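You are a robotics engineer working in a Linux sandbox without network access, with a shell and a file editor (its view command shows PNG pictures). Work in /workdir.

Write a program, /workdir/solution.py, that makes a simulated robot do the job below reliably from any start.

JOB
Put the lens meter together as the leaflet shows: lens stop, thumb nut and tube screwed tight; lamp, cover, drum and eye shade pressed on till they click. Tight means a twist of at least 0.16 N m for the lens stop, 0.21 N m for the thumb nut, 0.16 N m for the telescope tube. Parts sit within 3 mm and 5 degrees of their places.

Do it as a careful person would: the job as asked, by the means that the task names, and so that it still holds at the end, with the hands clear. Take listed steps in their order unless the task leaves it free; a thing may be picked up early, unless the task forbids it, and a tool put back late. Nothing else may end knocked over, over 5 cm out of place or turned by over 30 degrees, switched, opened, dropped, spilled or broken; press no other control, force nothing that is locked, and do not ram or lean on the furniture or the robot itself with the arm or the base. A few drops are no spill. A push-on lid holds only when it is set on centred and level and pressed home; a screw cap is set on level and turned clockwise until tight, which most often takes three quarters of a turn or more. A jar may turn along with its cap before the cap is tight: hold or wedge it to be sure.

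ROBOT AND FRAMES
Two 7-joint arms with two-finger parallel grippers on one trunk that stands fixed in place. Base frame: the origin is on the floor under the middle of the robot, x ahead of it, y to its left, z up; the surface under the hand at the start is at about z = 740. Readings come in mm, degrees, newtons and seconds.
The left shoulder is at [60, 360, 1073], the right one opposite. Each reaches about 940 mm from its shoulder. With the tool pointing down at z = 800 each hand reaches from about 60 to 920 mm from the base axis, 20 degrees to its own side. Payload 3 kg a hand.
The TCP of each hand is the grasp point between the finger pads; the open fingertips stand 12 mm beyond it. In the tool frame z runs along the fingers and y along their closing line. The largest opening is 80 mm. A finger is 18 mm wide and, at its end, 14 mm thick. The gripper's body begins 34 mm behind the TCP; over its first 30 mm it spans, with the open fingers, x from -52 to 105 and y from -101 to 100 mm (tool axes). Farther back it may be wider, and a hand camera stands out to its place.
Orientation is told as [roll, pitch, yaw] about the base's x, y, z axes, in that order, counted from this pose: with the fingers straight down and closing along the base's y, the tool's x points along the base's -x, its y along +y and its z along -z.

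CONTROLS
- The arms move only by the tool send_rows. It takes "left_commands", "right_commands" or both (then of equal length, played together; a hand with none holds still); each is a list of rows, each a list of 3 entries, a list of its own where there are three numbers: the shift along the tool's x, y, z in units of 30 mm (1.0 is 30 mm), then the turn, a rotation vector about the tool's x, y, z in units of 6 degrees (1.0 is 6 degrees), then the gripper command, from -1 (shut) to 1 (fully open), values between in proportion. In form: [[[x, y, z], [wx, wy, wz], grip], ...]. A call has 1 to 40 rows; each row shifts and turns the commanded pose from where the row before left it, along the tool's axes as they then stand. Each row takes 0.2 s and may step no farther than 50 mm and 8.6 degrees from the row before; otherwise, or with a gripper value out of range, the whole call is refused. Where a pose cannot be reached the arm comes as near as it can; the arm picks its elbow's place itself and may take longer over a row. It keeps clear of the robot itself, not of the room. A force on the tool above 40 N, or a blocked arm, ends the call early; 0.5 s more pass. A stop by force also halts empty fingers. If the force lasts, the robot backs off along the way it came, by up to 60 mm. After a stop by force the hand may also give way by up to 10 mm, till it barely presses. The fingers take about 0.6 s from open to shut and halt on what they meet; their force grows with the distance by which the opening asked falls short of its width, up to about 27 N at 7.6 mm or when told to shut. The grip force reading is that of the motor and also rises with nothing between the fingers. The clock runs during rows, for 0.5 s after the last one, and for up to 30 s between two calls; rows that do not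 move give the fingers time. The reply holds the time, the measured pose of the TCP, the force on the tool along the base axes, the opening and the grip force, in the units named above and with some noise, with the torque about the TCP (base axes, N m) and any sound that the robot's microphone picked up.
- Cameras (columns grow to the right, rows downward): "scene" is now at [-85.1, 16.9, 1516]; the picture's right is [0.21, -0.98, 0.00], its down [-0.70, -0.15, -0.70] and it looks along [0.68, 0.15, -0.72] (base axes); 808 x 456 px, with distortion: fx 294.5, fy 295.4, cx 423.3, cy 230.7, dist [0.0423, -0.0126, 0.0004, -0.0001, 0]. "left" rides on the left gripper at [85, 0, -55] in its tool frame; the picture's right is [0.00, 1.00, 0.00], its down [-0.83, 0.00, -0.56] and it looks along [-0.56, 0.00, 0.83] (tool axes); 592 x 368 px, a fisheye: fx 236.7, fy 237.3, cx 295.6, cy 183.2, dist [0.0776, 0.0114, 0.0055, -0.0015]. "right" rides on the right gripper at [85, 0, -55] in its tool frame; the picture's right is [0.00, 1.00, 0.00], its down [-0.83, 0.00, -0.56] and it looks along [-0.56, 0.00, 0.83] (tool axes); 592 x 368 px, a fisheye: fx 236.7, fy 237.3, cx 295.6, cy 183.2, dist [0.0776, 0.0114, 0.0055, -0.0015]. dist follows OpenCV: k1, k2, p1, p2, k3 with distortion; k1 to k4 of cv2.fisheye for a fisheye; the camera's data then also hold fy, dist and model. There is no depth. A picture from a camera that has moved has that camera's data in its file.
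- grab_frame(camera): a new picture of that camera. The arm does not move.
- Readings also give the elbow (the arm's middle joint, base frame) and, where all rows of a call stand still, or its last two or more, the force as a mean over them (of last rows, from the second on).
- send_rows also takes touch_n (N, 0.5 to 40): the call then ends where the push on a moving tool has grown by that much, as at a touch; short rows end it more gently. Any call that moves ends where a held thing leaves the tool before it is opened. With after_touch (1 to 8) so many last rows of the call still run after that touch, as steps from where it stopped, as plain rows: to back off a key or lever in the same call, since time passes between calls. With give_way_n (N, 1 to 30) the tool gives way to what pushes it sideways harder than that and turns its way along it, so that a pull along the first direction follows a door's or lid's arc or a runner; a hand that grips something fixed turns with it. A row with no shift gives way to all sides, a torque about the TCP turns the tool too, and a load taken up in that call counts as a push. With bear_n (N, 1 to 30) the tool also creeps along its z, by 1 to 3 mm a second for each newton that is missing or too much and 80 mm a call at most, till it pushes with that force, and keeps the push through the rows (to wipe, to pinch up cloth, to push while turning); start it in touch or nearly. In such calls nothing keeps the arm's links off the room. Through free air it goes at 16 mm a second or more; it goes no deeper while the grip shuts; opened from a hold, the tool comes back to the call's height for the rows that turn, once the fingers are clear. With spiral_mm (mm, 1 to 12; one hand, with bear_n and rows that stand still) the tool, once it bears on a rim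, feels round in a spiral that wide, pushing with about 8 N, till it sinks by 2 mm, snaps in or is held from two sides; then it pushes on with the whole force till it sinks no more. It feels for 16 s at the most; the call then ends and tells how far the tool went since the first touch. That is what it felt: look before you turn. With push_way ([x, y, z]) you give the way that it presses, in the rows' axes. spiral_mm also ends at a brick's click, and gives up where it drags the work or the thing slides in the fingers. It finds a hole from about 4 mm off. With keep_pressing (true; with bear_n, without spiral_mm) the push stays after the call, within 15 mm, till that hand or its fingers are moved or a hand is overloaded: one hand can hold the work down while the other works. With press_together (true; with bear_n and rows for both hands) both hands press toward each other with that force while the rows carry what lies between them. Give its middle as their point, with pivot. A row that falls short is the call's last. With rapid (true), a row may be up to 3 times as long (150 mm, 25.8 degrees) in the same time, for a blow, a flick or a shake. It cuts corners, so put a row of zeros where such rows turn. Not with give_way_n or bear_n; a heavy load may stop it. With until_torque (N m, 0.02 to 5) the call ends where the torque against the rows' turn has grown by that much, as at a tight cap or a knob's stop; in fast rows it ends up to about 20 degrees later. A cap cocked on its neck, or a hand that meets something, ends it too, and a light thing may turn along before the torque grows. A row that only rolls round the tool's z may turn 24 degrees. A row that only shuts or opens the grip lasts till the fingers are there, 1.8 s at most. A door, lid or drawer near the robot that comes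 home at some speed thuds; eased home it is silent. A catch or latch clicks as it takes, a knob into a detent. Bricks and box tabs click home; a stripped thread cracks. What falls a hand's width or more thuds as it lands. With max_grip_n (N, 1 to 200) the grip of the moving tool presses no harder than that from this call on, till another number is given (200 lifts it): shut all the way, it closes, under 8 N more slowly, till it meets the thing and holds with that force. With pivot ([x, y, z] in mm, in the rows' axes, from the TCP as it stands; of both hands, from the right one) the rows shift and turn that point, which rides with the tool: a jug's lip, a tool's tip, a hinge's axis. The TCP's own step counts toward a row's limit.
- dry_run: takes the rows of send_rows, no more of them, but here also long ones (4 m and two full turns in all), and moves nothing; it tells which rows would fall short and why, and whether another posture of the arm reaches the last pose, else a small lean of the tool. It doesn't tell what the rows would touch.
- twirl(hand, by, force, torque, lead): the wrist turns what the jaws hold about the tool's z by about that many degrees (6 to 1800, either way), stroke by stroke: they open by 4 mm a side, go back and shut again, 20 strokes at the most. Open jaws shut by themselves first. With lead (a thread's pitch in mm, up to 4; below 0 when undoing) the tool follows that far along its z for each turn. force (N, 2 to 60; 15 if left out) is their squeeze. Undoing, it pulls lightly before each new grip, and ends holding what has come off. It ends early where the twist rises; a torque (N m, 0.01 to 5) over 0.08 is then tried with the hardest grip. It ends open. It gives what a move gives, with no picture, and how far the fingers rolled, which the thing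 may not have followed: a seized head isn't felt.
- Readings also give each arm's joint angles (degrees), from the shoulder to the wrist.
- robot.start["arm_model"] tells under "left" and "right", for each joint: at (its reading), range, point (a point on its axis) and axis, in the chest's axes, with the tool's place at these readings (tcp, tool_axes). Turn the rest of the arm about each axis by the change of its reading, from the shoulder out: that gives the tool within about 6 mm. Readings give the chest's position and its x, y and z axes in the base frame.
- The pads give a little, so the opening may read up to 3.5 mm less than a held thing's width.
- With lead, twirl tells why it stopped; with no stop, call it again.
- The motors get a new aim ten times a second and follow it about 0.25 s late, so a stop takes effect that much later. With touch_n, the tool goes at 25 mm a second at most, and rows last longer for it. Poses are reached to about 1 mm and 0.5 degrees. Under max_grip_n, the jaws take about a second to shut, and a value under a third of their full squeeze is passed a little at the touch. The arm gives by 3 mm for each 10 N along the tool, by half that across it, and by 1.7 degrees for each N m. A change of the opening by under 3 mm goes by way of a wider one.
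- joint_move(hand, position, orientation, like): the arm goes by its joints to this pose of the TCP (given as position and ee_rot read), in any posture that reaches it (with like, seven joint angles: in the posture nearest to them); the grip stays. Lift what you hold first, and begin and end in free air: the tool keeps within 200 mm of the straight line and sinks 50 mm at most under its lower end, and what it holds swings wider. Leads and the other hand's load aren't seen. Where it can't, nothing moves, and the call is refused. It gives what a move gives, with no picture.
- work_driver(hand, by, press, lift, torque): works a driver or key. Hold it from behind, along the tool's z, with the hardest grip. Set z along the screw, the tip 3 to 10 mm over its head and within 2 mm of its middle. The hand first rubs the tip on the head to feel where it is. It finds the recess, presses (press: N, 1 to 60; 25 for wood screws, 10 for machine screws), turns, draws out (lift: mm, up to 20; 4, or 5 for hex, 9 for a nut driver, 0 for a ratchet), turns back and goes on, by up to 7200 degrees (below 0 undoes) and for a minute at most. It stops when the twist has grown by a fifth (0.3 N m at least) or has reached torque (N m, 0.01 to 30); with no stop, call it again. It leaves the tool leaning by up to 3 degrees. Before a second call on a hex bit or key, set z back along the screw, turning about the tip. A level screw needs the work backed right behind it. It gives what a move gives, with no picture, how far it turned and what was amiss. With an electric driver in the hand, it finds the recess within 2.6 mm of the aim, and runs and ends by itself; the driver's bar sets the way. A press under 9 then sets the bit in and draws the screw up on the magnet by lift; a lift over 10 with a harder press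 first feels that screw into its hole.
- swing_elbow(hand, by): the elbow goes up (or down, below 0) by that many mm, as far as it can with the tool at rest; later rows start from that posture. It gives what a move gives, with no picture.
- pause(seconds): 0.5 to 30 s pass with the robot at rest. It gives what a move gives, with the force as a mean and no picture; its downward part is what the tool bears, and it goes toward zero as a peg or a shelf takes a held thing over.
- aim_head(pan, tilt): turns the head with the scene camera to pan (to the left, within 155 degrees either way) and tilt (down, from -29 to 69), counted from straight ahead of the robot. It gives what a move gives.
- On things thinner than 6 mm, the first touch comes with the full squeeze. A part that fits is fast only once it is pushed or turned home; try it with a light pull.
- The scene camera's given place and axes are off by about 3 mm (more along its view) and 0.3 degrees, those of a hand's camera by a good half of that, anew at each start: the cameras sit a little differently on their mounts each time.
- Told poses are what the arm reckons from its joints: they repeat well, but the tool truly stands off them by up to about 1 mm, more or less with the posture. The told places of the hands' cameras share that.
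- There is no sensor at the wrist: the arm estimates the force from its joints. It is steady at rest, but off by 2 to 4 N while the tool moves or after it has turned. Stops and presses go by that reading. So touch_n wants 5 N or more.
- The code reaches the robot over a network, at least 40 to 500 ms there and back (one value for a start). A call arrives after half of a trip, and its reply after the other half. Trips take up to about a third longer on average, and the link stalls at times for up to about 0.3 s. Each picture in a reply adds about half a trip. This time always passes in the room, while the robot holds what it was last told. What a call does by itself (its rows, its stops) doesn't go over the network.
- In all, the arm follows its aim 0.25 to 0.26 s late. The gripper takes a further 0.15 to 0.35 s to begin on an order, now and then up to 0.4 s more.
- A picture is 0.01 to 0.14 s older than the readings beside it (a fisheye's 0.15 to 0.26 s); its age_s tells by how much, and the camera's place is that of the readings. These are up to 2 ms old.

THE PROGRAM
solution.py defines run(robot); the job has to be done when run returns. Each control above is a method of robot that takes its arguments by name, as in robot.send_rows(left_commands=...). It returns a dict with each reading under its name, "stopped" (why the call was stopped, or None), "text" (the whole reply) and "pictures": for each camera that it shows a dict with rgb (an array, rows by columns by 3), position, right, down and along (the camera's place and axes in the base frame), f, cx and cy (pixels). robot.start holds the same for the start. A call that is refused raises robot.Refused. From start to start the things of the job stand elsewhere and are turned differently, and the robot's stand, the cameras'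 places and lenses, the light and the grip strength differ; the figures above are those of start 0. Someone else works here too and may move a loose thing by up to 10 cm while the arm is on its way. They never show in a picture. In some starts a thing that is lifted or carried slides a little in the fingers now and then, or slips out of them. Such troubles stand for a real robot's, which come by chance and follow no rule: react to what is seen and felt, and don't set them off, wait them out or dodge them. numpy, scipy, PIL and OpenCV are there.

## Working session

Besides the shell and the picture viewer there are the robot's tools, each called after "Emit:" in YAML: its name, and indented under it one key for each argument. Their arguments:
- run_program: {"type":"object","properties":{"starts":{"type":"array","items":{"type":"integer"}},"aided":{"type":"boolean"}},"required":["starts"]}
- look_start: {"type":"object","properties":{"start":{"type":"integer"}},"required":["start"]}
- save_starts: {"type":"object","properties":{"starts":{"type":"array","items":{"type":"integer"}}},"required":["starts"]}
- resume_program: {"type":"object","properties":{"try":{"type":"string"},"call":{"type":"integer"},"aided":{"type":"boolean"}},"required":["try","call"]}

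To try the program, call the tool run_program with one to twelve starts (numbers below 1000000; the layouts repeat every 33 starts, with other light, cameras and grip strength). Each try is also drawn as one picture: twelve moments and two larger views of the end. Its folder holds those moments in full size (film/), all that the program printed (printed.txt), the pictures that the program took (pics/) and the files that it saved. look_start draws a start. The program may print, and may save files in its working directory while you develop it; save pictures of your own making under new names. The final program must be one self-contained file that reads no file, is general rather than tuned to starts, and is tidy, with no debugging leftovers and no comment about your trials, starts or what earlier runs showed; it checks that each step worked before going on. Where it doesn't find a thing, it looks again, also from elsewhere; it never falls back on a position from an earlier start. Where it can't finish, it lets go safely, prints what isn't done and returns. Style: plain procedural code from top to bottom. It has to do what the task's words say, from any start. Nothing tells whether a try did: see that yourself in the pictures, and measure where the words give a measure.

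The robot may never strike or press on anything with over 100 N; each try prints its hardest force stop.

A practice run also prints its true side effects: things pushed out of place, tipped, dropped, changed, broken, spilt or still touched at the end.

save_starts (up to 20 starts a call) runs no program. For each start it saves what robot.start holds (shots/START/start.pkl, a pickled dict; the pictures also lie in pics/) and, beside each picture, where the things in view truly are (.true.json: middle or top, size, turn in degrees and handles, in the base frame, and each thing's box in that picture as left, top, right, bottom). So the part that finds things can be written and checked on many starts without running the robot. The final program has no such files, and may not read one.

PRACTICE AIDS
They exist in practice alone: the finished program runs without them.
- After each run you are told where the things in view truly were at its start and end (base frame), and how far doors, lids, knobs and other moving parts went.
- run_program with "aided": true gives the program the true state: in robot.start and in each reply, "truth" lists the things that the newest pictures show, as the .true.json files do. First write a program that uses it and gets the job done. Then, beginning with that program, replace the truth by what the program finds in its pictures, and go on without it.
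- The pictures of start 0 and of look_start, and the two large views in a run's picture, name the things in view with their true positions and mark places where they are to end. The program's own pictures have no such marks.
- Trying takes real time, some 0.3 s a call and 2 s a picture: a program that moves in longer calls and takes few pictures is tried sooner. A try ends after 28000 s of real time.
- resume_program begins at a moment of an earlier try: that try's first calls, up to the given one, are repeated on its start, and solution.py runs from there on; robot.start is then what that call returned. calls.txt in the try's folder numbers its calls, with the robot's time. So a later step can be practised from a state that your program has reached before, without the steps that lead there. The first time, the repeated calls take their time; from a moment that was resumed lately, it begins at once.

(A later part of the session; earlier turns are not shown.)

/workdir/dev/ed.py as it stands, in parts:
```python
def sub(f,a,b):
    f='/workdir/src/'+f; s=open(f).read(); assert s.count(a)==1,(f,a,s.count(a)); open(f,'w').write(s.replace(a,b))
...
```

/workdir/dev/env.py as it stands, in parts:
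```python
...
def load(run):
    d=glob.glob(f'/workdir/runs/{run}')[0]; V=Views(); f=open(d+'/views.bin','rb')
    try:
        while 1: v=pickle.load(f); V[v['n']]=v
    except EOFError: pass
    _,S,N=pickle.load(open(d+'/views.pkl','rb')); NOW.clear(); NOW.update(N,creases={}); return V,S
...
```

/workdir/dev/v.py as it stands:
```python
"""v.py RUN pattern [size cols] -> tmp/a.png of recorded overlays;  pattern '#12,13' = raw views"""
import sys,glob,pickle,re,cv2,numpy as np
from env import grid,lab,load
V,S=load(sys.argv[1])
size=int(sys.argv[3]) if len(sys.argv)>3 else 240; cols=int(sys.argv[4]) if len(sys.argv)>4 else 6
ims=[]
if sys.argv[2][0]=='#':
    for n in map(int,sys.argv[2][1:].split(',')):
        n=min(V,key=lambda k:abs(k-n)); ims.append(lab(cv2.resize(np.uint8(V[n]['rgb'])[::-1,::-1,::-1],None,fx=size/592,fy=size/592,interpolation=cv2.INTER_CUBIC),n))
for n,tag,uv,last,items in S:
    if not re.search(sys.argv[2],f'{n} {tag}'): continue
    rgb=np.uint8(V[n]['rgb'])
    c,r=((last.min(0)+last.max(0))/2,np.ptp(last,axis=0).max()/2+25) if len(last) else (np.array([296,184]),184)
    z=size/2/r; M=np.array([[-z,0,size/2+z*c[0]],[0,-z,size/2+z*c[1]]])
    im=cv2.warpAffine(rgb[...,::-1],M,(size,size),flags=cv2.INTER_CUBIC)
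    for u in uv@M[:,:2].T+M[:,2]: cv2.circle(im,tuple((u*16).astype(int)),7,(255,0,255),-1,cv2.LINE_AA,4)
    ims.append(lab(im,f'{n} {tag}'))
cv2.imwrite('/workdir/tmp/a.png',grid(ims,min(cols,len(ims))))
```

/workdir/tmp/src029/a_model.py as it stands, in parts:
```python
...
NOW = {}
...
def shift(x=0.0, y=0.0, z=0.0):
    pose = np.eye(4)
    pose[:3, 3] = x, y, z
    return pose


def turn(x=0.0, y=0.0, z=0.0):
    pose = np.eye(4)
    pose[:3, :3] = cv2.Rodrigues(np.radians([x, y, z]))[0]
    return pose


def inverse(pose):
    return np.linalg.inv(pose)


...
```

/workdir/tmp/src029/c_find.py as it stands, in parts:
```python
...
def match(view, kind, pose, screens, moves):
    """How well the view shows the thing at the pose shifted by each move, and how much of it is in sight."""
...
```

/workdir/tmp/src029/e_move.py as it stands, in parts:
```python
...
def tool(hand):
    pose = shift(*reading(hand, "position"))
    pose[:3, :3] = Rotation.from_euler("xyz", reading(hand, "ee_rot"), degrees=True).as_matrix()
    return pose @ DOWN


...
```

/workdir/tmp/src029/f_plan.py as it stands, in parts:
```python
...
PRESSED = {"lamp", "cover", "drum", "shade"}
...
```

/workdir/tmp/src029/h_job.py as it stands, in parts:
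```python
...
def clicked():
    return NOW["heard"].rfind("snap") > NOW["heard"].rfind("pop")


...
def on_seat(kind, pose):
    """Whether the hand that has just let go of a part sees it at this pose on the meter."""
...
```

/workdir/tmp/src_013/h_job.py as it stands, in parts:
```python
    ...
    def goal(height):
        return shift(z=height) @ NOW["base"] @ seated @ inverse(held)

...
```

```bash
cd /workdir && cat > dev/_t.py <<'E'
import glob,re,collections,numpy as np
S=collections.defaultdict(list); T=collections.defaultdict(list)
for f in sorted(glob.glob('runs/02[034689]_*/log.txt')+glob.glob('runs/019_*/log.txt')):
    kind=None
    for l in open(f):
        m=re.match(r'(\w+) #\d+ t=',l)
        if m: kind=m.group(1)
        if l.startswith('  seated'): S[kind].append(float(l.split()[2]))
        if l.startswith('  tamp'): T[kind].append((f.split('/')[1],float(l.split('[')[1].split(']')[0].split()[2])))
for k,v in S.items(): print(k,len(v),np.sort(v)[:10])
for k,v in T.items(): print(k,len(v),v if k!='shade' else [x for x in v if abs(x[1])>1.2])
E
python dev/_t.py; sed -n 75,297p src/f_plan.py
```

```text
lamp 72 [0.65 0.66 0.66 0.66 0.67 0.67 0.67 0.67 0.67 0.68]
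battery 143 [0.53 0.55 0.55 0.56 0.56 0.57 0.57 0.58 0.58 0.58]
wheel 71 [0.4  0.42 0.46 0.48 0.49 0.49 0.49 0.5  0.5  0.5 ]
cover 71 [0.84 0.85 0.88 0.88 0.89 0.89 0.89 0.89 0.89 0.9 ]
drum 71 [0.76 0.78 0.79 0.79 0.79 0.79 0.79 0.8  0.8  0.8 ]
stop 71 [0.71 0.71 0.72 0.72 0.72 0.72 0.72 0.72 0.72 0.72]
table 71 [0.74 0.75 0.76 0.76 0.76 0.77 0.77 0.77 0.77 0.77]
pad 71 [0.69 0.72 0.74 0.74 0.75 0.75 0.76 0.76 0.76 0.76]
arm 71 [0.71 0.72 0.73 0.73 0.73 0.73 0.74 0.74 0.74 0.74]
pin 209 [0.5  0.5  0.51 0.51 0.51 0.51 0.52 0.52 0.52 0.53]
bridge 69 [0.47 0.51 0.52 0.53 0.53 0.53 0.53 0.53 0.55 0.57]
nut 68 [0.25 0.4  0.42 0.49 0.53 0.56 0.56 0.6  0.61 0.62]
tube 67 [0.65 0.69 0.69 0.69 0.69 0.69 0.69 0.7  0.7  0.7 ]
eyepiece 67 [0.71 0.72 0.72 0.72 0.73 0.73 0.73 0.73 0.74 0.74]
shade 84 [0.15 0.16 0.21 0.22 0.22 0.25 0.28 0.3  0.35 0.35]
lamp 3 [('019_start14', 1.49), ('023_start48', 1.71), ('026_start119', 1.33)]
shade 63 [('019_start9', -7.82), ('020_start12', -7.89), ('020_start25', -5.98), ('020_start26', -7.39), ('020_start26', 9.27), ('020_start26', 1.57), ('020_start26', -6.63), ('020_start26', -8.26), ('020_start27', -8.06)]
nut 1 [('023_start39', 0.9)]
    "tube": [(0, 0, 9, 22, "y", 32), (-8, 0, 0, 45, "z", 45)],
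    "nut": [(-3, 0, 0, 15, "z", 15)],
    "eyepiece": [(-4, 0, 0, 32, "z", 32)],
    "shade": [(-14, 0, 0, 15, "z", 15)],
}
CLOSING = {"x": turn(z=90), "y": np.eye(4), "z": turn(x=90)}

# The hand leans about its closing line by these angles from any side of a part.
LEANS = (0, 8, 16, 24, 32, 41, 49, 58, 66, 74, 82)
SLANTS = list(itertools.product((-32, -24, -16, -8, 0, 8, 16, 24, 32), (-25, 0, 25)))

# The lines of the mat, by their x, on which parts are set down.
MAT_LINES = range(-110, 130, 15)

SHOVE_COST = 20
NO_MOVE = {"costs": [np.inf], "least": 0}

# ---------------------------------------------------------------- choosing grips


def spins(count):
    return np.array([turn(z=360 * i / count) for i in range(count)])


def like_poses(kind, pose):
    """The poses in which a part looks as it does in this one, with the same side up."""
    if abs(pose[2, 2]) < 0.99 or kind in LOPSIDED:
        return pose[None]
    return pose @ spins(36 if kind in ROUND else 2)


def meets(kind, pose, opening):
    """Whether the hand, at a pose in a part's frame and open so far, meets that part."""
    across, along, deep = carry(inverse(pose), corners(kind)).T
    return np.any((deep < -31) | ((abs(across) < 10) & (abs(along) > opening / 2) & (deep < 12.5)))


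def grip_cost(kind, grip, hold):
    """A cost that grows as the pads cover less of a hold; infinite if they cover too little."""
    x, y, low, high, _, width = hold
    across, _, deep = carry(inverse(grip), np.linspace((x, y, low), (x, y, high), 40)).T
    covered = np.mean((abs(across) < 9) & (abs(deep - 2.5) < 9.5)) * (high - low)
    lever = np.linalg.norm(middle(kind)[:2] - [x, y])
    return np.inf if covered < 4 else max(0, 9 - covered) / 2 + lever / 20 + max(0, width - 56) / 8


def grips(kind, source, target, seats=False, slants=((0, 0),)):
    """The ways to hold a part from above in two poses, of which the second may be its seat, as a table of columns.

    "grip" is the tool's pose in the part's frame. "onset" is the same before the fingers shut; it
    differs by a slant, a roll and a swivel, that the part gives in to as it is squeezed.
    """
    found, leans = [], np.add.outer((0, 90, 180, 270), LEANS).ravel()
    x, y, low, high, *line = GRIPS[kind][0]
    spare = [] if seats else SPARE_GRIPS.get(kind, []) + [(x, y, low + off, high + off, *line) for off in (-7, 7)]
    for hold, flip, lean in itertools.product(GRIPS[kind] + spare, (0, 180), leans):
        x, y, low, high, closing, width = hold
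        centre = shift(x, y, (low + high) / 2)
        facing = CLOSING[closing] @ turn(z=flip) @ turn(y=lean) @ DOWN
        axes = np.array([(pose @ facing)[2, :3] for pose in (source, target)])
        if np.any(abs(axes[:, 1]) > (0.65, 0.22)) or axes[:, 2].max() > -0.1:
            continue
        tilt = np.degrees(np.arccos(np.minimum(1, -axes[:, 2]))).mean()
        shallow = seats or (target[2, 2] > 0.99 and meets(kind, centre @ facing, width + 2))
        for roll, swivel in slants:
            up, skew = source[2, :3], np.hypot(roll, swivel * (not even(kind, source)))
            slant = centre @ turn(*up * swivel) @ turn(*np.cross(up, facing[:3, 1]) * roll) @ inverse(centre)
            grip, opening = centre @ facing, min(80, width + 9 + 4 * round(skew / 10))
            tips = lattice((-9, 9), (-opening / 2 - 14, opening / 2 + 14), 12)
            for pose, bent, least in 2 * [(source, slant, -99), (target, np.eye(4), low if shallow else -99)]:
                floor = max((corners(kind) @ pose[2, :3]).min() + 1.3, least)
                lift = max(0, floor - (carry(bent @ grip, tips) @ pose[2, :3]).min())
                grip = shift(*pose[2, :3] * lift / np.cos(np.radians(roll))) @ grip
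            shut = carry(slant @ grip, lattice((-9, 9), (-width / 2, width / 2), 12)) @ up
            if roll and shut.min(0).max() > max(np.dot([(x, y, low + 1.5), (x, y, high - 1.5)], up)):
                continue
            cost = grip_cost(kind, grip, hold) + tilt / 13 + skew / 4 + 4 * (hold in spare)
            if cost < np.inf and not meets(kind, grip, width + 2) and not meets(kind, slant @ grip, opening):
                found.append((grip, slant @ grip, width, opening, cost))
    return dict(zip(("grip", "onset", "width", "opening", "cost"), map(np.array, zip(*found))))


def holds(maps, poses, tools, openings):
    """What it costs each hand to have each of the tool poses, given in a part's frame, at each pose of the part."""
    tools = poses.reshape(-1, 4, 4) @ tools[:, None]
    costs = np.zeros((len(HANDS), *tools.shape[:2]))
    for opening in set(openings):
        some = np.broadcast_to((openings == opening)[:, None], tools.shape[:2])
        costs[:, some] = crowding(maps, tools[some], opening)
    free = np.isfinite(costs[0])
    if free.any():
        costs[:, free] += [strain(hand, maps, tools[free]) for hand in HANDS]
    return costs.reshape(*costs.shape[:2], *poses.shape[:2])


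def cheapest(choices, costs, count):
    costs = costs.min((0, 2, 3)) + choices["cost"]
    kept = costs.argsort()[:np.clip(np.isfinite(costs).sum(), 1, count)]
    return {name: column[kept] for name, column in choices.items()}


def best_move(kind, maps, sources, targets, onward, slants=((0, 0),)):
    """The cheapest way to take a part from a source to a target, and what it costs from each source.

    Both are rows of like poses; onward is the cost that remains from each target, or None at the seat.
    """
    choices = grips(kind, sources[0, 0], targets[0, 0], onward is None, slants)
    if not choices:
        return dict(NO_MOVE, costs=np.full(len(sources), np.inf))
    if len(sources) == 1 < len(targets):
        choices = cheapest(choices, holds(maps, sources, choices["onset"], choices["opening"]), 16)
    if len(targets) == 1 < len(sources):
        choices = cheapest(choices, holds(maps, targets, choices["grip"], choices["width"] + 6), 16)
    puts = holds(maps, targets, choices["grip"], choices["width"] + 6) + choices["cost"][:, None, None]
    steepness = np.degrees(np.arccos(np.clip(-choices["grip"][:, 2, 2], -1, 1)))
    puts += np.maximum(0, steepness - 40)[:, None, None] / 2 if onward is None else onward[:, None]
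    costs = holds(maps, sources, choices["onset"], choices["opening"]) + puts.min((2, 3), keepdims=True)
    costs[int(NOW["hand"] == "left")] += 0.3
    hand, grip, *source = np.unravel_index(costs.argmin(), costs.shape)
    return {"costs": costs.min((0, 1, 3)), "least": puts.min(), "hand": HANDS[hand], "seats": onward is None,
            "from": sources[tuple(source)], "to": targets.reshape(-1, 4, 4)[puts[hand, grip].argmin()],
            **{name: column[grip] for name, column in choices.items()}}


def free_spots(kind, maps, xs, count):
    """The roomiest places for a part on the lines of the mat with these x."""
    spots = carry(NOW["mat"], lattice(xs, np.arange(-330, 331, 15))).reshape(-1, 3)
    room, tall = [cv2.distanceTransform(np.uint8(maps[0] <= TABLE_Z + height), cv2.DIST_L2, 3)[cells(spots)]
                  for height in (1, 60)]
    room -= np.linalg.norm(corners(kind) - middle(kind), axis=1).max()
    merit = np.minimum(room, 60) / 20 + np.minimum(tall, 150) / 40 - np.where(room < 8, np.inf, 0)
    for hand in HANDS:
        reach = np.linalg.norm(spots - shoulder(hand), axis=1)
        merit -= np.clip(reach - 720, 0, 150) / 100 + np.maximum(520 - reach, 0) / 50
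    found = []
    while len(found) < count and np.isfinite(merit.max()):
        found.append(spots[merit.argmax()])
        merit[np.linalg.norm(spots - found[-1], axis=1) < 130] = -np.inf
    return found


def spread_over(kind, rest, spots):
    """Rows of like poses for a part in a rest, on each of the spots and turned every way."""
    rest = shift(*-carry(rest, middle(kind))[:2]) @ rest
    yaws = spins(36)[:36 // len(like_poses(kind, rest)):2]
    return np.array([like_poses(kind, shift(*spot) @ yaw @ rest) for spot in spots for yaw in yaws])


def stations(kind, pose, maps):
    """Where a part may be set down on its way, upright first: for each rest, rows of like poses."""
    standing_up, *lying = rests(kind)
    spots, useful = free_spots(kind, maps, MAT_LINES, 3), [standing_up]
    if pose[2, 2] < 0.8:
        spots = spots[:2] + free_spots(kind, maps, [-136], 2)
        if not grips(kind, pose, standing_up):
            useful += [rest for rest in lying if grips(kind, rest, standing_up) and grips(kind, pose, rest)]
        useful.append(max(lying, key=lambda rest: rest[2, :3] @ pose[2, :3]))
    return [spread_over(kind, rest, spots) for rest in useful if spots]


def cost_of(move):
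    return move["costs"][0]


def plan(part, seat, due=True):
    """The best move of a part: to its seat if it is due, or to a rest from where it gets there; else None."""
    kind, pose, maps = part["kind"], part["pose"], relief(but=part)
    here = like_poses(kind, pose)[None]
    goals = [(like_poses(kind, NOW["base"] @ shift(*seat) @ shift(z=LET_GO.get(kind, 0)))[None], None)]
    lies_flat = nearest_rest(kind, pose)[2, :3] @ pose[2, :3] > 0.9995
    best = best_move(kind, maps, here, *goals[0]) if due and lies_flat else NO_MOVE
    if not cost_of(best) < min(best["least"] + 5, 11):
        for there in stations(kind, pose, maps):
            goals.append((there, 3 + np.min([best_move(kind, maps, there, *goal)["costs"] for goal in goals], 0)))
            best = min(best, best_move(kind, maps, here, *goals[-1]), key=cost_of)
    if cost_of(best) > 24 and goals[1:]:
        best = min(best, best_move(kind, maps, here, *goals[-1], SLANTS), key=cost_of)
    return best if cost_of(best) < np.inf else None


# ---------------------------------------------------------------- getting at a hemmed-in part


def pushers(opening, height):
    """Tool poses with one finger at the origin, to push a thing of this height along x; and what they cost."""
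    poses, costs, both = [], [], fingers(opening)
    for side, yaw, roll, lean in itertools.product((-1, 1), range(0, 360, 15), (0, 20, 34), range(-48, 49, 8)):
        facing = turn(z=yaw) @ turn(x=-side * roll) @ turn(y=lean) @ DOWN
        finger = carry(facing, both[side * both[:, 1] > 0])
        finger = finger[finger[:, 2] < finger[:, 2].min() + height]
        front = finger[finger[:, 0] > finger[:, 0].max() - 1].mean(0)
        poses.append(shift(*-front[:2], 2 - finger[:, 2].min()) @ facing)
        costs.append(2 * (yaw % 90 > 0) + np.hypot(roll, lean) / 13)
    return np.array(poses), np.array(costs)


def plan_shove(part):
    """The best way to slide a part with a finger to a more open place of the bench, or None."""
    kind, pose, maps, with_part = part["kind"], part["pose"], relief(but=part), relief()
    points = np.linspace(corners(kind), middle(kind), 12).reshape(-1, 3)
    inner, centre = carry(pose, points - 3 * np.sign(points - middle(kind))), carry(pose, middle(kind))
    hemmed = cv2.GaussianBlur(np.clip(abs(maps[0] - TABLE_Z), 0, 100), (0, 0), 60)
    least, best = np.inf, None
    for opening in (2, 80):
        poses, awkward = pushers(opening, carry(pose, points)[:, 2].max() - TABLE_Z)
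        for frame in shift(*centre[:2], TABLE_Z) @ spins(24):
            ahead, aside, _ = carry(inverse(frame) @ pose, points).T
            starts = frame @ shift(ahead[abs(aside) < 12].min() - 5) @ poses
            costs = np.tile(crowding(with_part, starts, opening), (len(HANDS), 1))
            for distance in range(0, 101, 10):
                step, free = shift(*frame[:3, 0] * distance), np.isfinite(costs).any(0)
                blocked = abs(maps[0][cells(carry(step, inner))] - TABLE_Z).max() > 1
                if blocked or not free.any() or not on_bench(carry(step, centre)):
                    break
                there = [trouble(hand, maps, step @ starts[free], opening) for hand in HANDS]
                costs[:, free] = np.maximum(costs[:, free], there)
                gain = hemmed[cells(centre)] - hemmed[cells(carry(step, centre))]
                totals = costs + awkward + distance / 30 - gain
                if gain > 2 and distance > 20 and totals.min() < least:
                    hand, start = np.unravel_index(totals.argmin(), totals.shape)
                    least = totals.min()
                    best = {"hand": HANDS[hand], "opening": opening, "start": starts[start], "step": step}
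    return best
```

```bash
cd /workdir && python dev/v.py 029_start147 '^6(0[0-9]|[12][0-9]) .*(done|hold|base)' 380 3; grep -i "hardest" runs/029_start154/printed.txt runs/029_start154/*.txt | head
```

```text
(no output)
```

View /workdir/tmp/a.png

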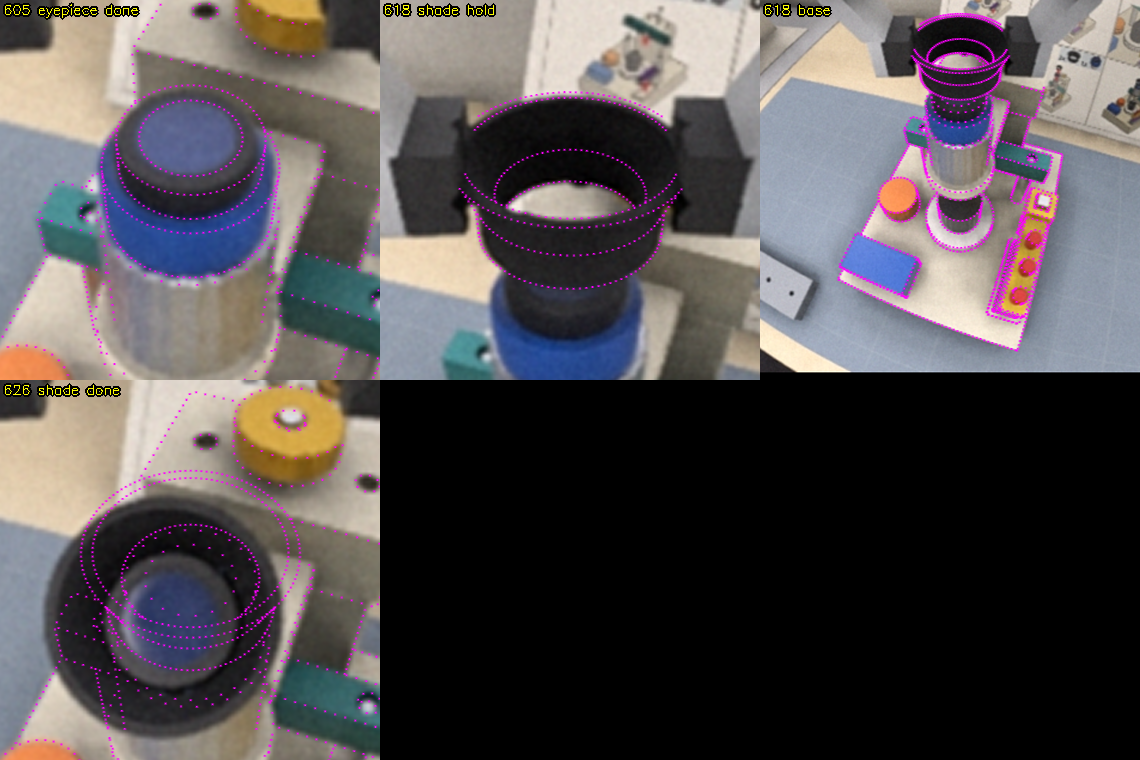

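```bash
cd /workdir && cat dev/ed.py dev/build.py && cat > dev/_t.py <<'E'
from ed import sub
sub('f_plan','SHOVE_COST = 20\n','')
sub('f_plan','''# How far the fingers stand apart''','''# The changes of aim, as yaw, x and y, with which a part is offered till it goes in. The shade
# gets shifts in place of a feeling spiral, which would snap it on while it is still held.
TWITCHES = [(0, 0, 0), (0.6, 0, 0), (-0.6, 0, 0)]
SHADE_TWITCHES = [(0, 0, 0), (0, -1, 0), (0, 1, 0), (0, 0, -1), (0, 0, 1)]

# How far the fingers stand apart''')
sub('h_job','''    if tool(hand)[2, 3] > goal[2, 3] + (0 if kind == "tube" else 5 if snaps else 2.4) and not clicked():
''','''    stuck = tool(hand)[2, 3] > goal[2, 3] + (0 if kind == "tube" else 5 if snaps else 2.4)
    if stuck and not clicked() and kind != "shade":
''')
sub('h_job','''    for twitch in (0, 1, -1):
''','''    for yaw, x, y in SHADE_TWITCHES if kind == "shade" else TWITCHES:
''')
sub('h_job','''turn(z=0.6 * twitch) @ inverse(load["held"])''','''turn(z=yaw) @ inverse(load["held"]) @ shift(x, y)''')
sub('h_job','''max(0.3, scores.max() - 0.04)''','''max(0.38, scores.max() - 0.04)''')
sub('h_job','''    if on_seat(kind, seated) and (clicked() or kind not in PRESSED):
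''','''    if kind != "shade" and on_seat(kind, seated) and (clicked() or kind not in PRESSED):
''')
sub('h_job','''        if clicked() if kind in PRESSED else abs(gap) < 3:
''','''        if abs(gap) < 3 and (clicked() or kind not in PRESSED):
''')
E
python dev/_t.py; python dev/build.py resume 029_start147 605
```

```text
def sub(f,a,b):
    f='/workdir/src/'+f; s=open(f).read(); assert s.count(a)==1,(f,a,s.count(a)); open(f,'w').write(s.replace(a,b))
def span(f,a,z,b):
    "replace from a up to (not including) z"
    f='/workdir/src/'+f; s=open(f).read(); i=s.index(a); j=s.index(z,i+1) if z else len(s); open(f,'w').write(s[:i]+b+s[j:])
"""build.py [final] | [resume RUN N] [+extra.py]"""
import glob, sys, re
a=[x for x in sys.argv[1:] if not x.startswith('+')]; extra=[x[1:] for x in sys.argv[1:] if x.startswith('+')]
src='\n\n'.join(open(f).read().strip('\n')+'\n' for f in sorted(glob.glob('/workdir/src/[a-z]_*.py')))
if a[:1]==['final']:
    out=[];ded=None
    for l in src.split('\n'):
        ind=len(l)-len(l.lstrip())
        if ded is not None and l.strip() and ind<=ded: ded=None
        if l.endswith('#dbg'):
            if l.strip().startswith('if not resumed'): ded=ind
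            continue
        out.append(l[4:] if ded is not None else l)
    src='\n'.join(out)
else:
    for e in extra: src+='\n\n'+open('/workdir/dev/'+e).read()
    src+=open('/workdir/dev/debug.py').read()
    if a[:1]==['resume']:
        src+=f"\nRESUME_N={a[2]}\nRESUME="+repr(open(glob.glob(f'/workdir/runs/{a[1]}*/ck_{a[2]}.pkl')[0],'rb').read())+'\n'
if a[:1]==['resume']:
    import pickle; src+='LEAF=np.array(%s)\n'%pickle.load(open('/workdir/tmp/leafrel.pkl','rb'))[int(a[1].split('start')[-1])%33].tolist()
compile(src,'solution.py','exec'); open('/workdir/solution.py','w').write(src); print(len(src.split('\n')),'lines')
2246 linesTraceback (most recent call last):
  File "/workdir/dev/_t.py", line 2, in <module>
    sub('f_plan','SHOVE_COST = 20\n','')
    ~~~^^^^^^^^^^^^^^^^^^^^^^^^^^^^^^^^^
  File "/workdir/dev/ed.py", line 2, in sub
    f='/workdir/src/'+f; s=open(f).read(); assert s.count(a)==1,(f,a,s.count(a)); open(f,'w').write(s.replace(a,b))
                           ~~~~^^^
FileNotFoundError: [Errno 2] No such file or directory: '/workdir/src/f_plan'
```

```bash
cd /workdir && sed -i "s/sub('f_plan'/sub('f_plan.py'/; s/sub('h_job'/sub('h_job.py'/" dev/_t.py && python dev/_t.py && cat dev/debug.py dev/x9.py && grep -n "heard" src/*.py
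```

```text
# ================= dev only =================
import pickle as _pk, sys as _sys, time as _time, traceback as _tb, os as _os, glob as _glob
np.set_printoptions(precision=2, suppress=True, linewidth=200)
DEV = {"n": 0, "views": [], "k": 0}
def note(*a, quiet=False):
    quiet or print(*a, file=DEV["log"], flush=True); print(*a, file=DEV["full"], flush=True)
_STD = ('stops so far','stopped','text','clock','pictures','truth','chest position','chest axes','head pan, tilt')
def note_reply(control, arguments, r):
    h = "left" if "left_commands" in arguments else "right" if "right_commands" in arguments else arguments.get("hand", NOW.get("hand") or "left")
    a = {k: (len(v) if k.endswith("commands") else np.round(v, 2).tolist() if not isinstance(v, (str, bool)) else v) for k, v in arguments.items()}
    extra = {k: v for k, v in r.items() if k not in _STD and not k.startswith(("left_", "right_", "stopped")) and "joints allow" not in k}
    print(f"      #{DEV['n']} {r['clock']} {control[:6]} {a} p{r[h+'_position']} r{r[h+'_ee_rot']} F{r[h+'_wrist_force']} T{r[h+'_wrist_torque']} w{r[h+'_gripper_width']} g{r[h+'_grip_force']} q{np.round(r[h+'_joint angles']).astype(int).tolist()}", r["stopped"] or "", extra or "", file=DEV["full"], flush=True)
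    if extra or r["stopped"]: print(f"    #{DEV['n']}", (r["stopped"] or "").split("): ")[-1].replace("the force on the tool changed by as much as was asked", "touch").replace("the commanded pose now lies on the row's line, as far along as the tool got", "line"), extra or "", file=DEV["log"], flush=True)
def note_miss(a, b): print("        miss", (a - b)[:3, 3], turn_of(a @ inverse(b)), file=DEV["full"], flush=True)
def note_view(view):
    view["n"] = DEV["n"]; view["truth"] = DEV.get("truth")
    DEV["views"].append(dict({k: v for k, v in view.items() if k != "rgb"}, rgb=cv2.imencode(".png", np.uint8(view["rgb"]), [cv2.IMWRITE_PNG_COMPRESSION, 1])[1]))
    with open("views.bin", "ab") as f: _pk.dump(DEV["views"][-1], f)
    DEV["views"][-1] = None
_look = look
def look(hand):
    view = _look(hand); note_view(view); return view
def show(view, tag, items):
    uv = np.vstack([outline(view, s, T, [own_hand(view)] + [o for o in items if o[1] is not T])[1] for s, T in items] + [np.zeros((0, 2))])
    last = outline(view, *items[-1], [])[1]
    DEV.setdefault("shows", []).append((view["n"], tag, uv, last, items))
def note_route(kind, p):
    A, B = p["from"] @ p["onset"], p["to"] @ p["grip"]
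    pitch = lambda T: np.degrees(np.arctan2(-T[2, 0], -T[2, 2]))
    note(f"{kind} #{DEV['n']} t={NOW['reading']['clock']} {p['hand']} pitch {pitch(A):.0f}->{pitch(B):.0f} yaw {yaw_of(A):.0f}->{yaw_of(B):.0f} w{p['width']} cost {cost_of(p):.1f}", "" if np.allclose(p["grip"], p["onset"]) else "SLANT %s" % turn_of(p["onset"] @ inverse(p["grip"])).round(), "" if p["seats"] else "VIA %s" % p["to"][:2, 3])
def note_part(tag, score, kind, pose): note(tag, kind, round(score, 2), carry(pose, middle(kind)).round(), "" if pose[2, 2] > 0.99 else "up %s" % pose[2, :3])
def final_look():
    try:
        views = views_from(viewpoints(carry(NOW["base"], (0, -20, 120)), 170, 2))
        for hand in HANDS: park(hand)
    except Exception: note(_tb.format_exc())
def checkpoint(tag, **more):
    _pk.dump(({k: v for k, v in NOW.items() if k not in ("robot", "creases")}, more), open(f"ck_{DEV['n']}.pkl", "wb"))
    print("checkpoint", tag, DEV["n"], file=DEV["full"], flush=True)
def resumed(robot):
    if robot.start["clock"] < 0.5: return False
    state, DEV["more"] = _pk.loads(RESUME)
    NOW.update(state, robot=robot, creases={}); DEV["n"] = RESUME_N
    for k, v in NOW.pop("camera fix", {}).items(): NOW["mount"][k] = NOW["mount"].get(k, v) @ v
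    if "leaflets" not in state: note_mat(NOW["mat"]); NOW["leaflets"][0] = NOW["mat"] @ LEAF
    return True
class _Count:
    def __init__(self, robot): self._r = robot
    def __getattr__(self, k):
        v = getattr(self._r, k)
        if k in ("start", "Refused"): return v
        def f(**kw):
            DEV["n"] += 1
            r = v(**kw)
            if k == "grab_frame": DEV["truth"] = r.get("truth")
            return r
        return f
_run = run
def run(robot):
    DEV["log"] = open("log.txt", "w"); DEV["full"] = open("full.txt", "w"); t = _time.time()
    try: _run(_Count(robot))
    except Exception: note(_tb.format_exc()); print("CRASH")
    note("END real", round(_time.time() - t), "cpu", round(_time.process_time()), "clock", NOW["reading"]["clock"], "calls", DEV["n"], "pics", len(DEV["views"]))
    _pk.dump((DEV["views"], DEV.get("shows", []), {k: v for k, v in NOW.items() if k not in ("robot", "creases")}), open("views.pkl", "wb"))
_next_move, _fit_part, FORCE = next_move, fit_part, [1]
def next_move(kind, seat):
    parts = [part for part in NOW["loose"] if part["kind"] == kind]
    if FORCE and parts:
        FORCE.pop(); p = plan(parts[0], seat); note("plain plan", p and cost_of(p)); move = plan_shove(parts[0])
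        if move: return parts[0], move
    return _next_move(kind, seat)
def fit_part(*a):
    _fit_part(*a); raise ZeroDivisionError("enough")
src/e_move.py:20:    NOW["heard"] += " " + str(reply.get("heard", ""))
src/g_survey.py:16:    NOW.update(robot=robot, reading=start, chest=chest, creases={}, cast={}, hand="left", load=None, heard="",
src/h_job.py:138:    return NOW["heard"].rfind("snap") > NOW["heard"].rfind("pop")
src/h_job.py:143:    NOW["heard"] = ""
src/h_job.py:147:    note("  down", (tool(hand) - goal)[:3, 3], reading(hand, "wrist_force"), NOW["heard"])  #dbg
```

```bash
cd /workdir && python dev/build.py resume 029_start147 605
```

```text
2251 lines
```

Emit:
resume_program:
  try: "029_start147"
  call: 605

```text
start 147: the program ran to its end; ended at 1371 s after 92 calls; force stops 0; side effects: none; picture: runs/030_start147/film.png
truly, at the start (base frame, mm): meter base middle [640.0, -113.0, 823.0], turned -91.0 degrees; battery middle [701.0, 123.0, 764.0], turned 50.0 degrees; battery middle [544.0, 216.0, 764.0], turned 127.0 degrees; axis wheel middle [764.0, 38.0, 746.0], turned -8.0 degrees; marker pad middle [499.0, -53.0, 747.0], turned 59.0 degrees; lens table middle [811.0, 153.0, 749.0], turned -159.0 degrees; marker arm middle [704.0, -378.0, 750.0], turned -95.0 degrees; marker pin middle [632.0, 6.0, 753.0], turned 126.0 degrees; marker pin middle [585.0, 236.0, 753.0], turned -154.0 degrees; marker pin middle [689.0, 186.0, 753.0], turned -91.0 degrees; telescope bridge middle [616.0, -474.0, 753.0], turned 11.0 degrees; eyepiece middle [493.0, -428.0, 756.0], turned -94.0 degrees; battery cover middle [622.0, 50.0, 751.0], turned -171.0 degrees; target lamp middle [650.0, 171.0, 752.0], turned -176.0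 degrees; lens stop middle [578.0, 167.0, 762.0], turned -18.0 degrees; power drum middle [695.0, -282.0, 750.0], turned 134.0 degrees
truly, at the end (base frame, mm): meter base middle [640.0, -113.0, 823.0], turned -91.0 degrees; axis wheel middle [632.0, -112.0, 786.0], turned 27.0 degrees; marker pad middle [597.0, -170.0, 787.0], turned 89.0 degrees; lens table middle [670.0, -113.0, 837.0], turned 89.0 degrees; marker arm middle [611.0, -170.0, 821.0], turned -91.0 degrees; marker pin middle [577.0, -169.0, 823.0], turned -153.0 degrees; marker pin middle [596.0, -170.0, 824.0], turned -144.0 degrees; marker pin middle [615.0, -170.0, 824.0], turned -103.0 degrees; telescope bridge middle [673.0, -113.0, 878.0], turned -91.0 degrees; eyepiece middle [632.0, -112.0, 913.0], turned -64.0 degrees; battery cover middle [572.0, -68.0, 792.0], turned -91.0 degrees; lens stop middle [633.0, -112.0, 815.0], turned -18.0 degrees; power drum middle [630.0, -58.0, 790.0], turned -77.0 degrees; thumb nut middle [711.0, -114.0, 898.0], turned 146.0 degrees; telescope tube middle [632.0, -113.0, 889.0], turned 174.0 degrees; eye shade middle [632.0, -112.0, 931.0], turned 82.0 degrees
Setback: the shade slipped.
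All done.
```

```bash
cd /workdir && cat runs/030_start147/log.txt && diff -r src tmp/src029 | head -60
```

```text
shade #605 t=1155.4 right pitch 0->-0 yaw -10->19 w38 cost 0.2  
  above 0.74 [1.95 0.02]
  near 0.46 [ 0.2  -0.02]
  width 34.2 off [-0.43 -0.46 -0.1 ] [-0.1  0.   0.1]
    #617 the held thing left the tool; the commanded pose is now the measured one {'heard': 'thud, thud'}
SETBACK 617 the shade slipped
base scores [np.float64(0.65)]
     lead 0.69 shade [ 644.97 -302.14  747.16]
     lead 0.68 shade [ 644.7  -301.59  747.16]
     lead 0.62 shade [ 642.04 -303.05  747.84]
  inspect [ 644.97 -302.14  747.16] 642
     maybe shade 0.72 [ 645. -302.  747.] up [-0.  0. -1.]
     maybe shade 0.72 [ 645. -302.  747.] up [-0.  0. -1.]
found shade 0.72 [ 645. -302.  747.] up [-0.  0. -1.]
missing []
shade #651 t=1251.5 right pitch -41->61 yaw -12->20 w38 cost 16.0  VIA [ 485.33 -444.21]
  above 0.75 [-0.44  0.58]
  near 0.61 [0.25 0.01]
  width 33.5 off [-0.17  0.22 -0.35] [ 0.07  0.   -0.09]
shade #666 t=1301.5 right pitch -37->41 yaw 20->29 w38 cost 4.0  
  above 0.74 [-2.63  4.28]
  near 0.7 [-0.26 -0.18]
  width 34.9 off [0.6  0.52 0.12] [-0.05 -0.16  0.2 ]
  in hand 0.59 [-0.07 -0.02 -0.08] -0.0 34.9
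  base 0.73 [-0.42  0.34  0.51] [-0.01 -0.23 -0.23]
  down [-0.76 -0.61  0.47] [-0.6 -0.8 -0.5]  
    #688 touch; line {'heard': 'snap'}
  tamp [0.46 0.19 0.71]
RESULT [] 0
END real 248 cpu 35 clock 1370.9 calls 697 pics 19
diff -r src/f_plan.py tmp/src029/f_plan.py
38,42d37
< # The changes of aim, as yaw, x and y, with which a part is offered till it goes in. The shade
< # gets shifts in place of a feeling spiral, which would snap it on while it is still held.
< TWITCHES = [(0, 0, 0), (0.6, 0, 0), (-0.6, 0, 0)]
< SHADE_TWITCHES = [(0, 0, 0), (0, -1, 0), (0, 1, 0), (0, 0, -1), (0, 0, 1)]
< 
93a89
> SHOVE_COST = 20
diff -r src/h_job.py tmp/src029/h_job.py
148,149c148
<     stuck = tool(hand)[2, 3] > goal[2, 3] + (0 if kind == "tube" else 5 if snaps else 2.4)
<     if stuck and not clicked() and kind != "shade":
---
>     if tool(hand)[2, 3] > goal[2, 3] + (0 if kind == "tube" else 5 if snaps else 2.4) and not clicked():
165c164
<     for yaw, x, y in SHADE_TWITCHES if kind == "shade" else TWITCHES:
---
>     for twitch in (0, 1, -1):
169c168
<         goal = NOW["base"] @ seated @ turn(z=yaw) @ inverse(load["held"]) @ shift(x, y)
---
>         goal = NOW["base"] @ seated @ turn(z=0.6 * twitch) @ inverse(load["held"])
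309c308
<     return scores[moves[:, 2] < 3].max() > max(0.38, scores.max() - 0.04)
---
>     return scores[moves[:, 2] < 3].max() > max(0.3, scores.max() - 0.04)
314c313
<     if kind != "shade" and on_seat(kind, seated) and (clicked() or kind not in PRESSED):
---
>     if on_seat(kind, seated) and (clicked() or kind not in PRESSED):
318c317
<         if abs(gap) < 3 and (clicked() or kind not in PRESSED):
---
>         if clicked() if kind in PRESSED else abs(gap) < 3:
```

```bash
cd /workdir && cat > dev/x10.py <<'E'
_sight_base = sight_base
def sight_base(view, screens, point):
    _sight_base(view, screens, point)
    NOW["base"] = shift(*BIAS) @ NOW["base"]
def final_look(): pass
BIAS = (0, 2.6)
E
python dev/build.py resume 029_start147 605 +x10.py
```

```text
2259 lines
```

Emit:
resume_program:
  try: "029_start147"
  call: 605

```text
start 147: the program ran to its end; ended at 1226 s after 34 calls; force stops 0; side effects: none; picture: runs/031_start147/film.png
truly, at the start (base frame, mm): meter base middle [640.0, -113.0, 823.0], turned -91.0 degrees; battery middle [701.0, 123.0, 764.0], turned 50.0 degrees; battery middle [544.0, 216.0, 764.0], turned 127.0 degrees; axis wheel middle [764.0, 38.0, 746.0], turned -8.0 degrees; marker pad middle [499.0, -53.0, 747.0], turned 59.0 degrees; lens table middle [811.0, 153.0, 749.0], turned -159.0 degrees; marker arm middle [704.0, -378.0, 750.0], turned -95.0 degrees; marker pin middle [632.0, 6.0, 753.0], turned 126.0 degrees; marker pin middle [585.0, 236.0, 753.0], turned -154.0 degrees; marker pin middle [689.0, 186.0, 753.0], turned -91.0 degrees; telescope bridge middle [616.0, -474.0, 753.0], turned 11.0 degrees; eyepiece middle [493.0, -428.0, 756.0], turned -94.0 degrees; battery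 cover middle [622.0, 50.0, 751.0], turned -171.0 degrees; target lamp middle [650.0, 171.0, 752.0], turned -176.0 degrees; lens stop middle [578.0, 167.0, 762.0], turned -18.0 degrees; power drum middle [695.0, -282.0, 750.0], turned 134.0 degrees
truly, at the end (base frame, mm): meter base middle [640.0, -113.0, 823.0], turned -91.0 degrees; axis wheel middle [632.0, -112.0, 786.0], turned 27.0 degrees; marker pad middle [597.0, -170.0, 787.0], turned 89.0 degrees; lens table middle [670.0, -113.0, 837.0], turned 89.0 degrees; marker arm middle [611.0, -170.0, 821.0], turned -91.0 degrees; marker pin middle [577.0, -169.0, 823.0], turned -153.0 degrees; marker pin middle [596.0, -170.0, 824.0], turned -144.0 degrees; marker pin middle [615.0, -170.0, 824.0], turned -103.0 degrees; telescope bridge middle [673.0, -113.0, 878.0], turned -91.0 degrees; eyepiece middle [632.0, -112.0, 913.0], turned -64.0 degrees; battery cover middle [572.0, -68.0, 792.0], turned -91.0 degrees; lens stop middle [633.0, -112.0, 815.0], turned -18.0 degrees; power drum middle [630.0, -58.0, 790.0], turned -77.0 degrees; thumb nut middle [711.0, -114.0, 898.0], turned 146.0 degrees; telescope tube middle [632.0, -113.0, 889.0], turned 174.0 degrees; eye shade middle [632.0, -112.0, 931.0], turned 126.0 degrees
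truly, parts that move: purple right temple turns from 0 (shut) to 89 (open) degrees: 0 at the start, 0 to 0 on the way, 0 at the end
All done.
```

```bash
cd /workdir && cat runs/031_start147/log.txt
```

```text
shade #605 t=1155.4 right pitch 0->-0 yaw -10->19 w38 cost 0.2  
  above 0.74 [1.92 0.02]
  near 0.47 [0.22 0.12]
  width 34.2 off [-0.06 -0.18 -0.31] [-0.1 -0.  -0.2]
  in hand 0.56 [-0.68 -0.14 -0.95] -0.0 34.2
  base 0.79 [-0.25 -0.16  0.31] [ 0.01 -0.06 -0.05]
  down [ 1.1  -0.33  1.27] [-0.2 -0.9  4.1]  
    #627 touch; line {'heard': 'snap'}
  tamp [0.46 0.26 0.81]
RESULT [] 0
END real 73 cpu 3 clock 1226.3 calls 639 pics 5
```

```bash
cd /workdir && sed -i 's/^BIAS = .*/BIAS = (-0.8, -2.0)/' dev/x10.py && cat > dev/_t.py <<'E'
from ed import sub
sub('f_plan.py','[(0, 0, 0), (0, -1, 0), (0, 1, 0), (0, 0, -1), (0, 0, 1)]','[(0, 0, 0), (0, -1.5, 0), (0, 1.5, 0), (0, 0, -1.5), (0, 0, 1.5)]')
E
python dev/_t.py && python dev/build.py resume 029_start147 605 +x10.py
```

```text
2259 lines
```

Emit:
resume_program:
  try: "029_start147"
  call: 605

```text
start 147: the program ran to its end; ended at 1234 s after 39 calls; force stops 0; side effects: none; picture: runs/032_start147/film.png
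truly, at the start (base frame, mm): meter base middle [640.0, -113.0, 823.0], turned -91.0 degrees; battery middle [701.0, 123.0, 764.0], turned 50.0 degrees; battery middle [544.0, 216.0, 764.0], turned 127.0 degrees; axis wheel middle [764.0, 38.0, 746.0], turned -8.0 degrees; marker pad middle [499.0, -53.0, 747.0], turned 59.0 degrees; lens table middle [811.0, 153.0, 749.0], turned -159.0 degrees; marker arm middle [704.0, -378.0, 750.0], turned -95.0 degrees; marker pin middle [632.0, 6.0, 753.0], turned 126.0 degrees; marker pin middle [585.0, 236.0, 753.0], turned -154.0 degrees; marker pin middle [689.0, 186.0, 753.0], turned -91.0 degrees; telescope bridge middle [616.0, -474.0, 753.0], turned 11.0 degrees; eyepiece middle [493.0, -428.0, 756.0], turned -94.0 degrees; battery cover middle [622.0, 50.0, 751.0], turned -171.0 degrees; target lamp middle [650.0, 171.0, 752.0], turned -176.0 degrees; lens stop middle [578.0, 167.0, 762.0], turned -18.0 degrees; power drum middle [695.0, -282.0, 750.0], turned 134.0 degrees
truly, at the end (base frame, mm): meter base middle [640.0, -113.0, 823.0], turned -91.0 degrees; axis wheel middle [632.0, -112.0, 786.0], turned 27.0 degrees; marker pad middle [597.0, -170.0, 787.0], turned 89.0 degrees; lens table middle [670.0, -113.0, 837.0], turned 89.0 degrees; marker arm middle [611.0, -170.0, 821.0], turned -91.0 degrees; marker pin middle [577.0, -169.0, 823.0], turned -153.0 degrees; marker pin middle [596.0, -170.0, 824.0], turned -144.0 degrees; marker pin middle [615.0, -170.0, 824.0], turned -103.0 degrees; telescope bridge middle [673.0, -113.0, 878.0], turned -91.0 degrees; eyepiece middle [632.0, -113.0, 913.0], turned -65.0 degrees; battery cover middle [572.0, -68.0, 792.0], turned -91.0 degrees; lens stop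 middle [633.0, -112.0, 815.0], turned -18.0 degrees; power drum middle [630.0, -58.0, 790.0], turned -77.0 degrees; thumb nut middle [711.0, -114.0, 898.0], turned 146.0 degrees; telescope tube middle [632.0, -113.0, 889.0], turned 174.0 degrees; eye shade middle [632.0, -113.0, 931.0], turned 121.0 degrees
truly, parts that move: purple right temple turns from 0 (shut) to 89 (open) degrees: 0 at the start, 0 to 0 on the way, 0 at the end
All done.
```

```bash
cd /workdir && cat runs/032_start147/log.txt
```

```text
shade #605 t=1155.4 right pitch 0->-0 yaw -10->19 w38 cost 0.2  
  above 0.73 [ 2.02 -0.02]
  near 0.47 [0.13 0.11]
  width 34.2 off [ 0.   -0.34 -0.01] [-0.1  0.   0.2]
  in hand 0.54 [-0.65 -0.11 -0.9 ] -0.0 34.2
  base 0.79 [-0.35 -0.    0.12] [ 0.01 -0.05 -0.01]
    #620 touch; line 
  down [-0.25 -0.44  3.61] [-0.1 -0.1  1.6]  
  in hand 0.49 [-0.01 -0.04 -0.02] -0.0 34.2
  base 0.77 [-1.96  0.58  0.22] [ 0.04  0.03 -0.01]
  down [-0.17  0.3   1.52] [-0.2  1.   2.9]  
    #632 touch; line {'heard': 'snap'}
  tamp [0.58 0.21 0.78]
RESULT [] 0
END real 81 cpu 4 clock 1233.8 calls 644 pics 6
```

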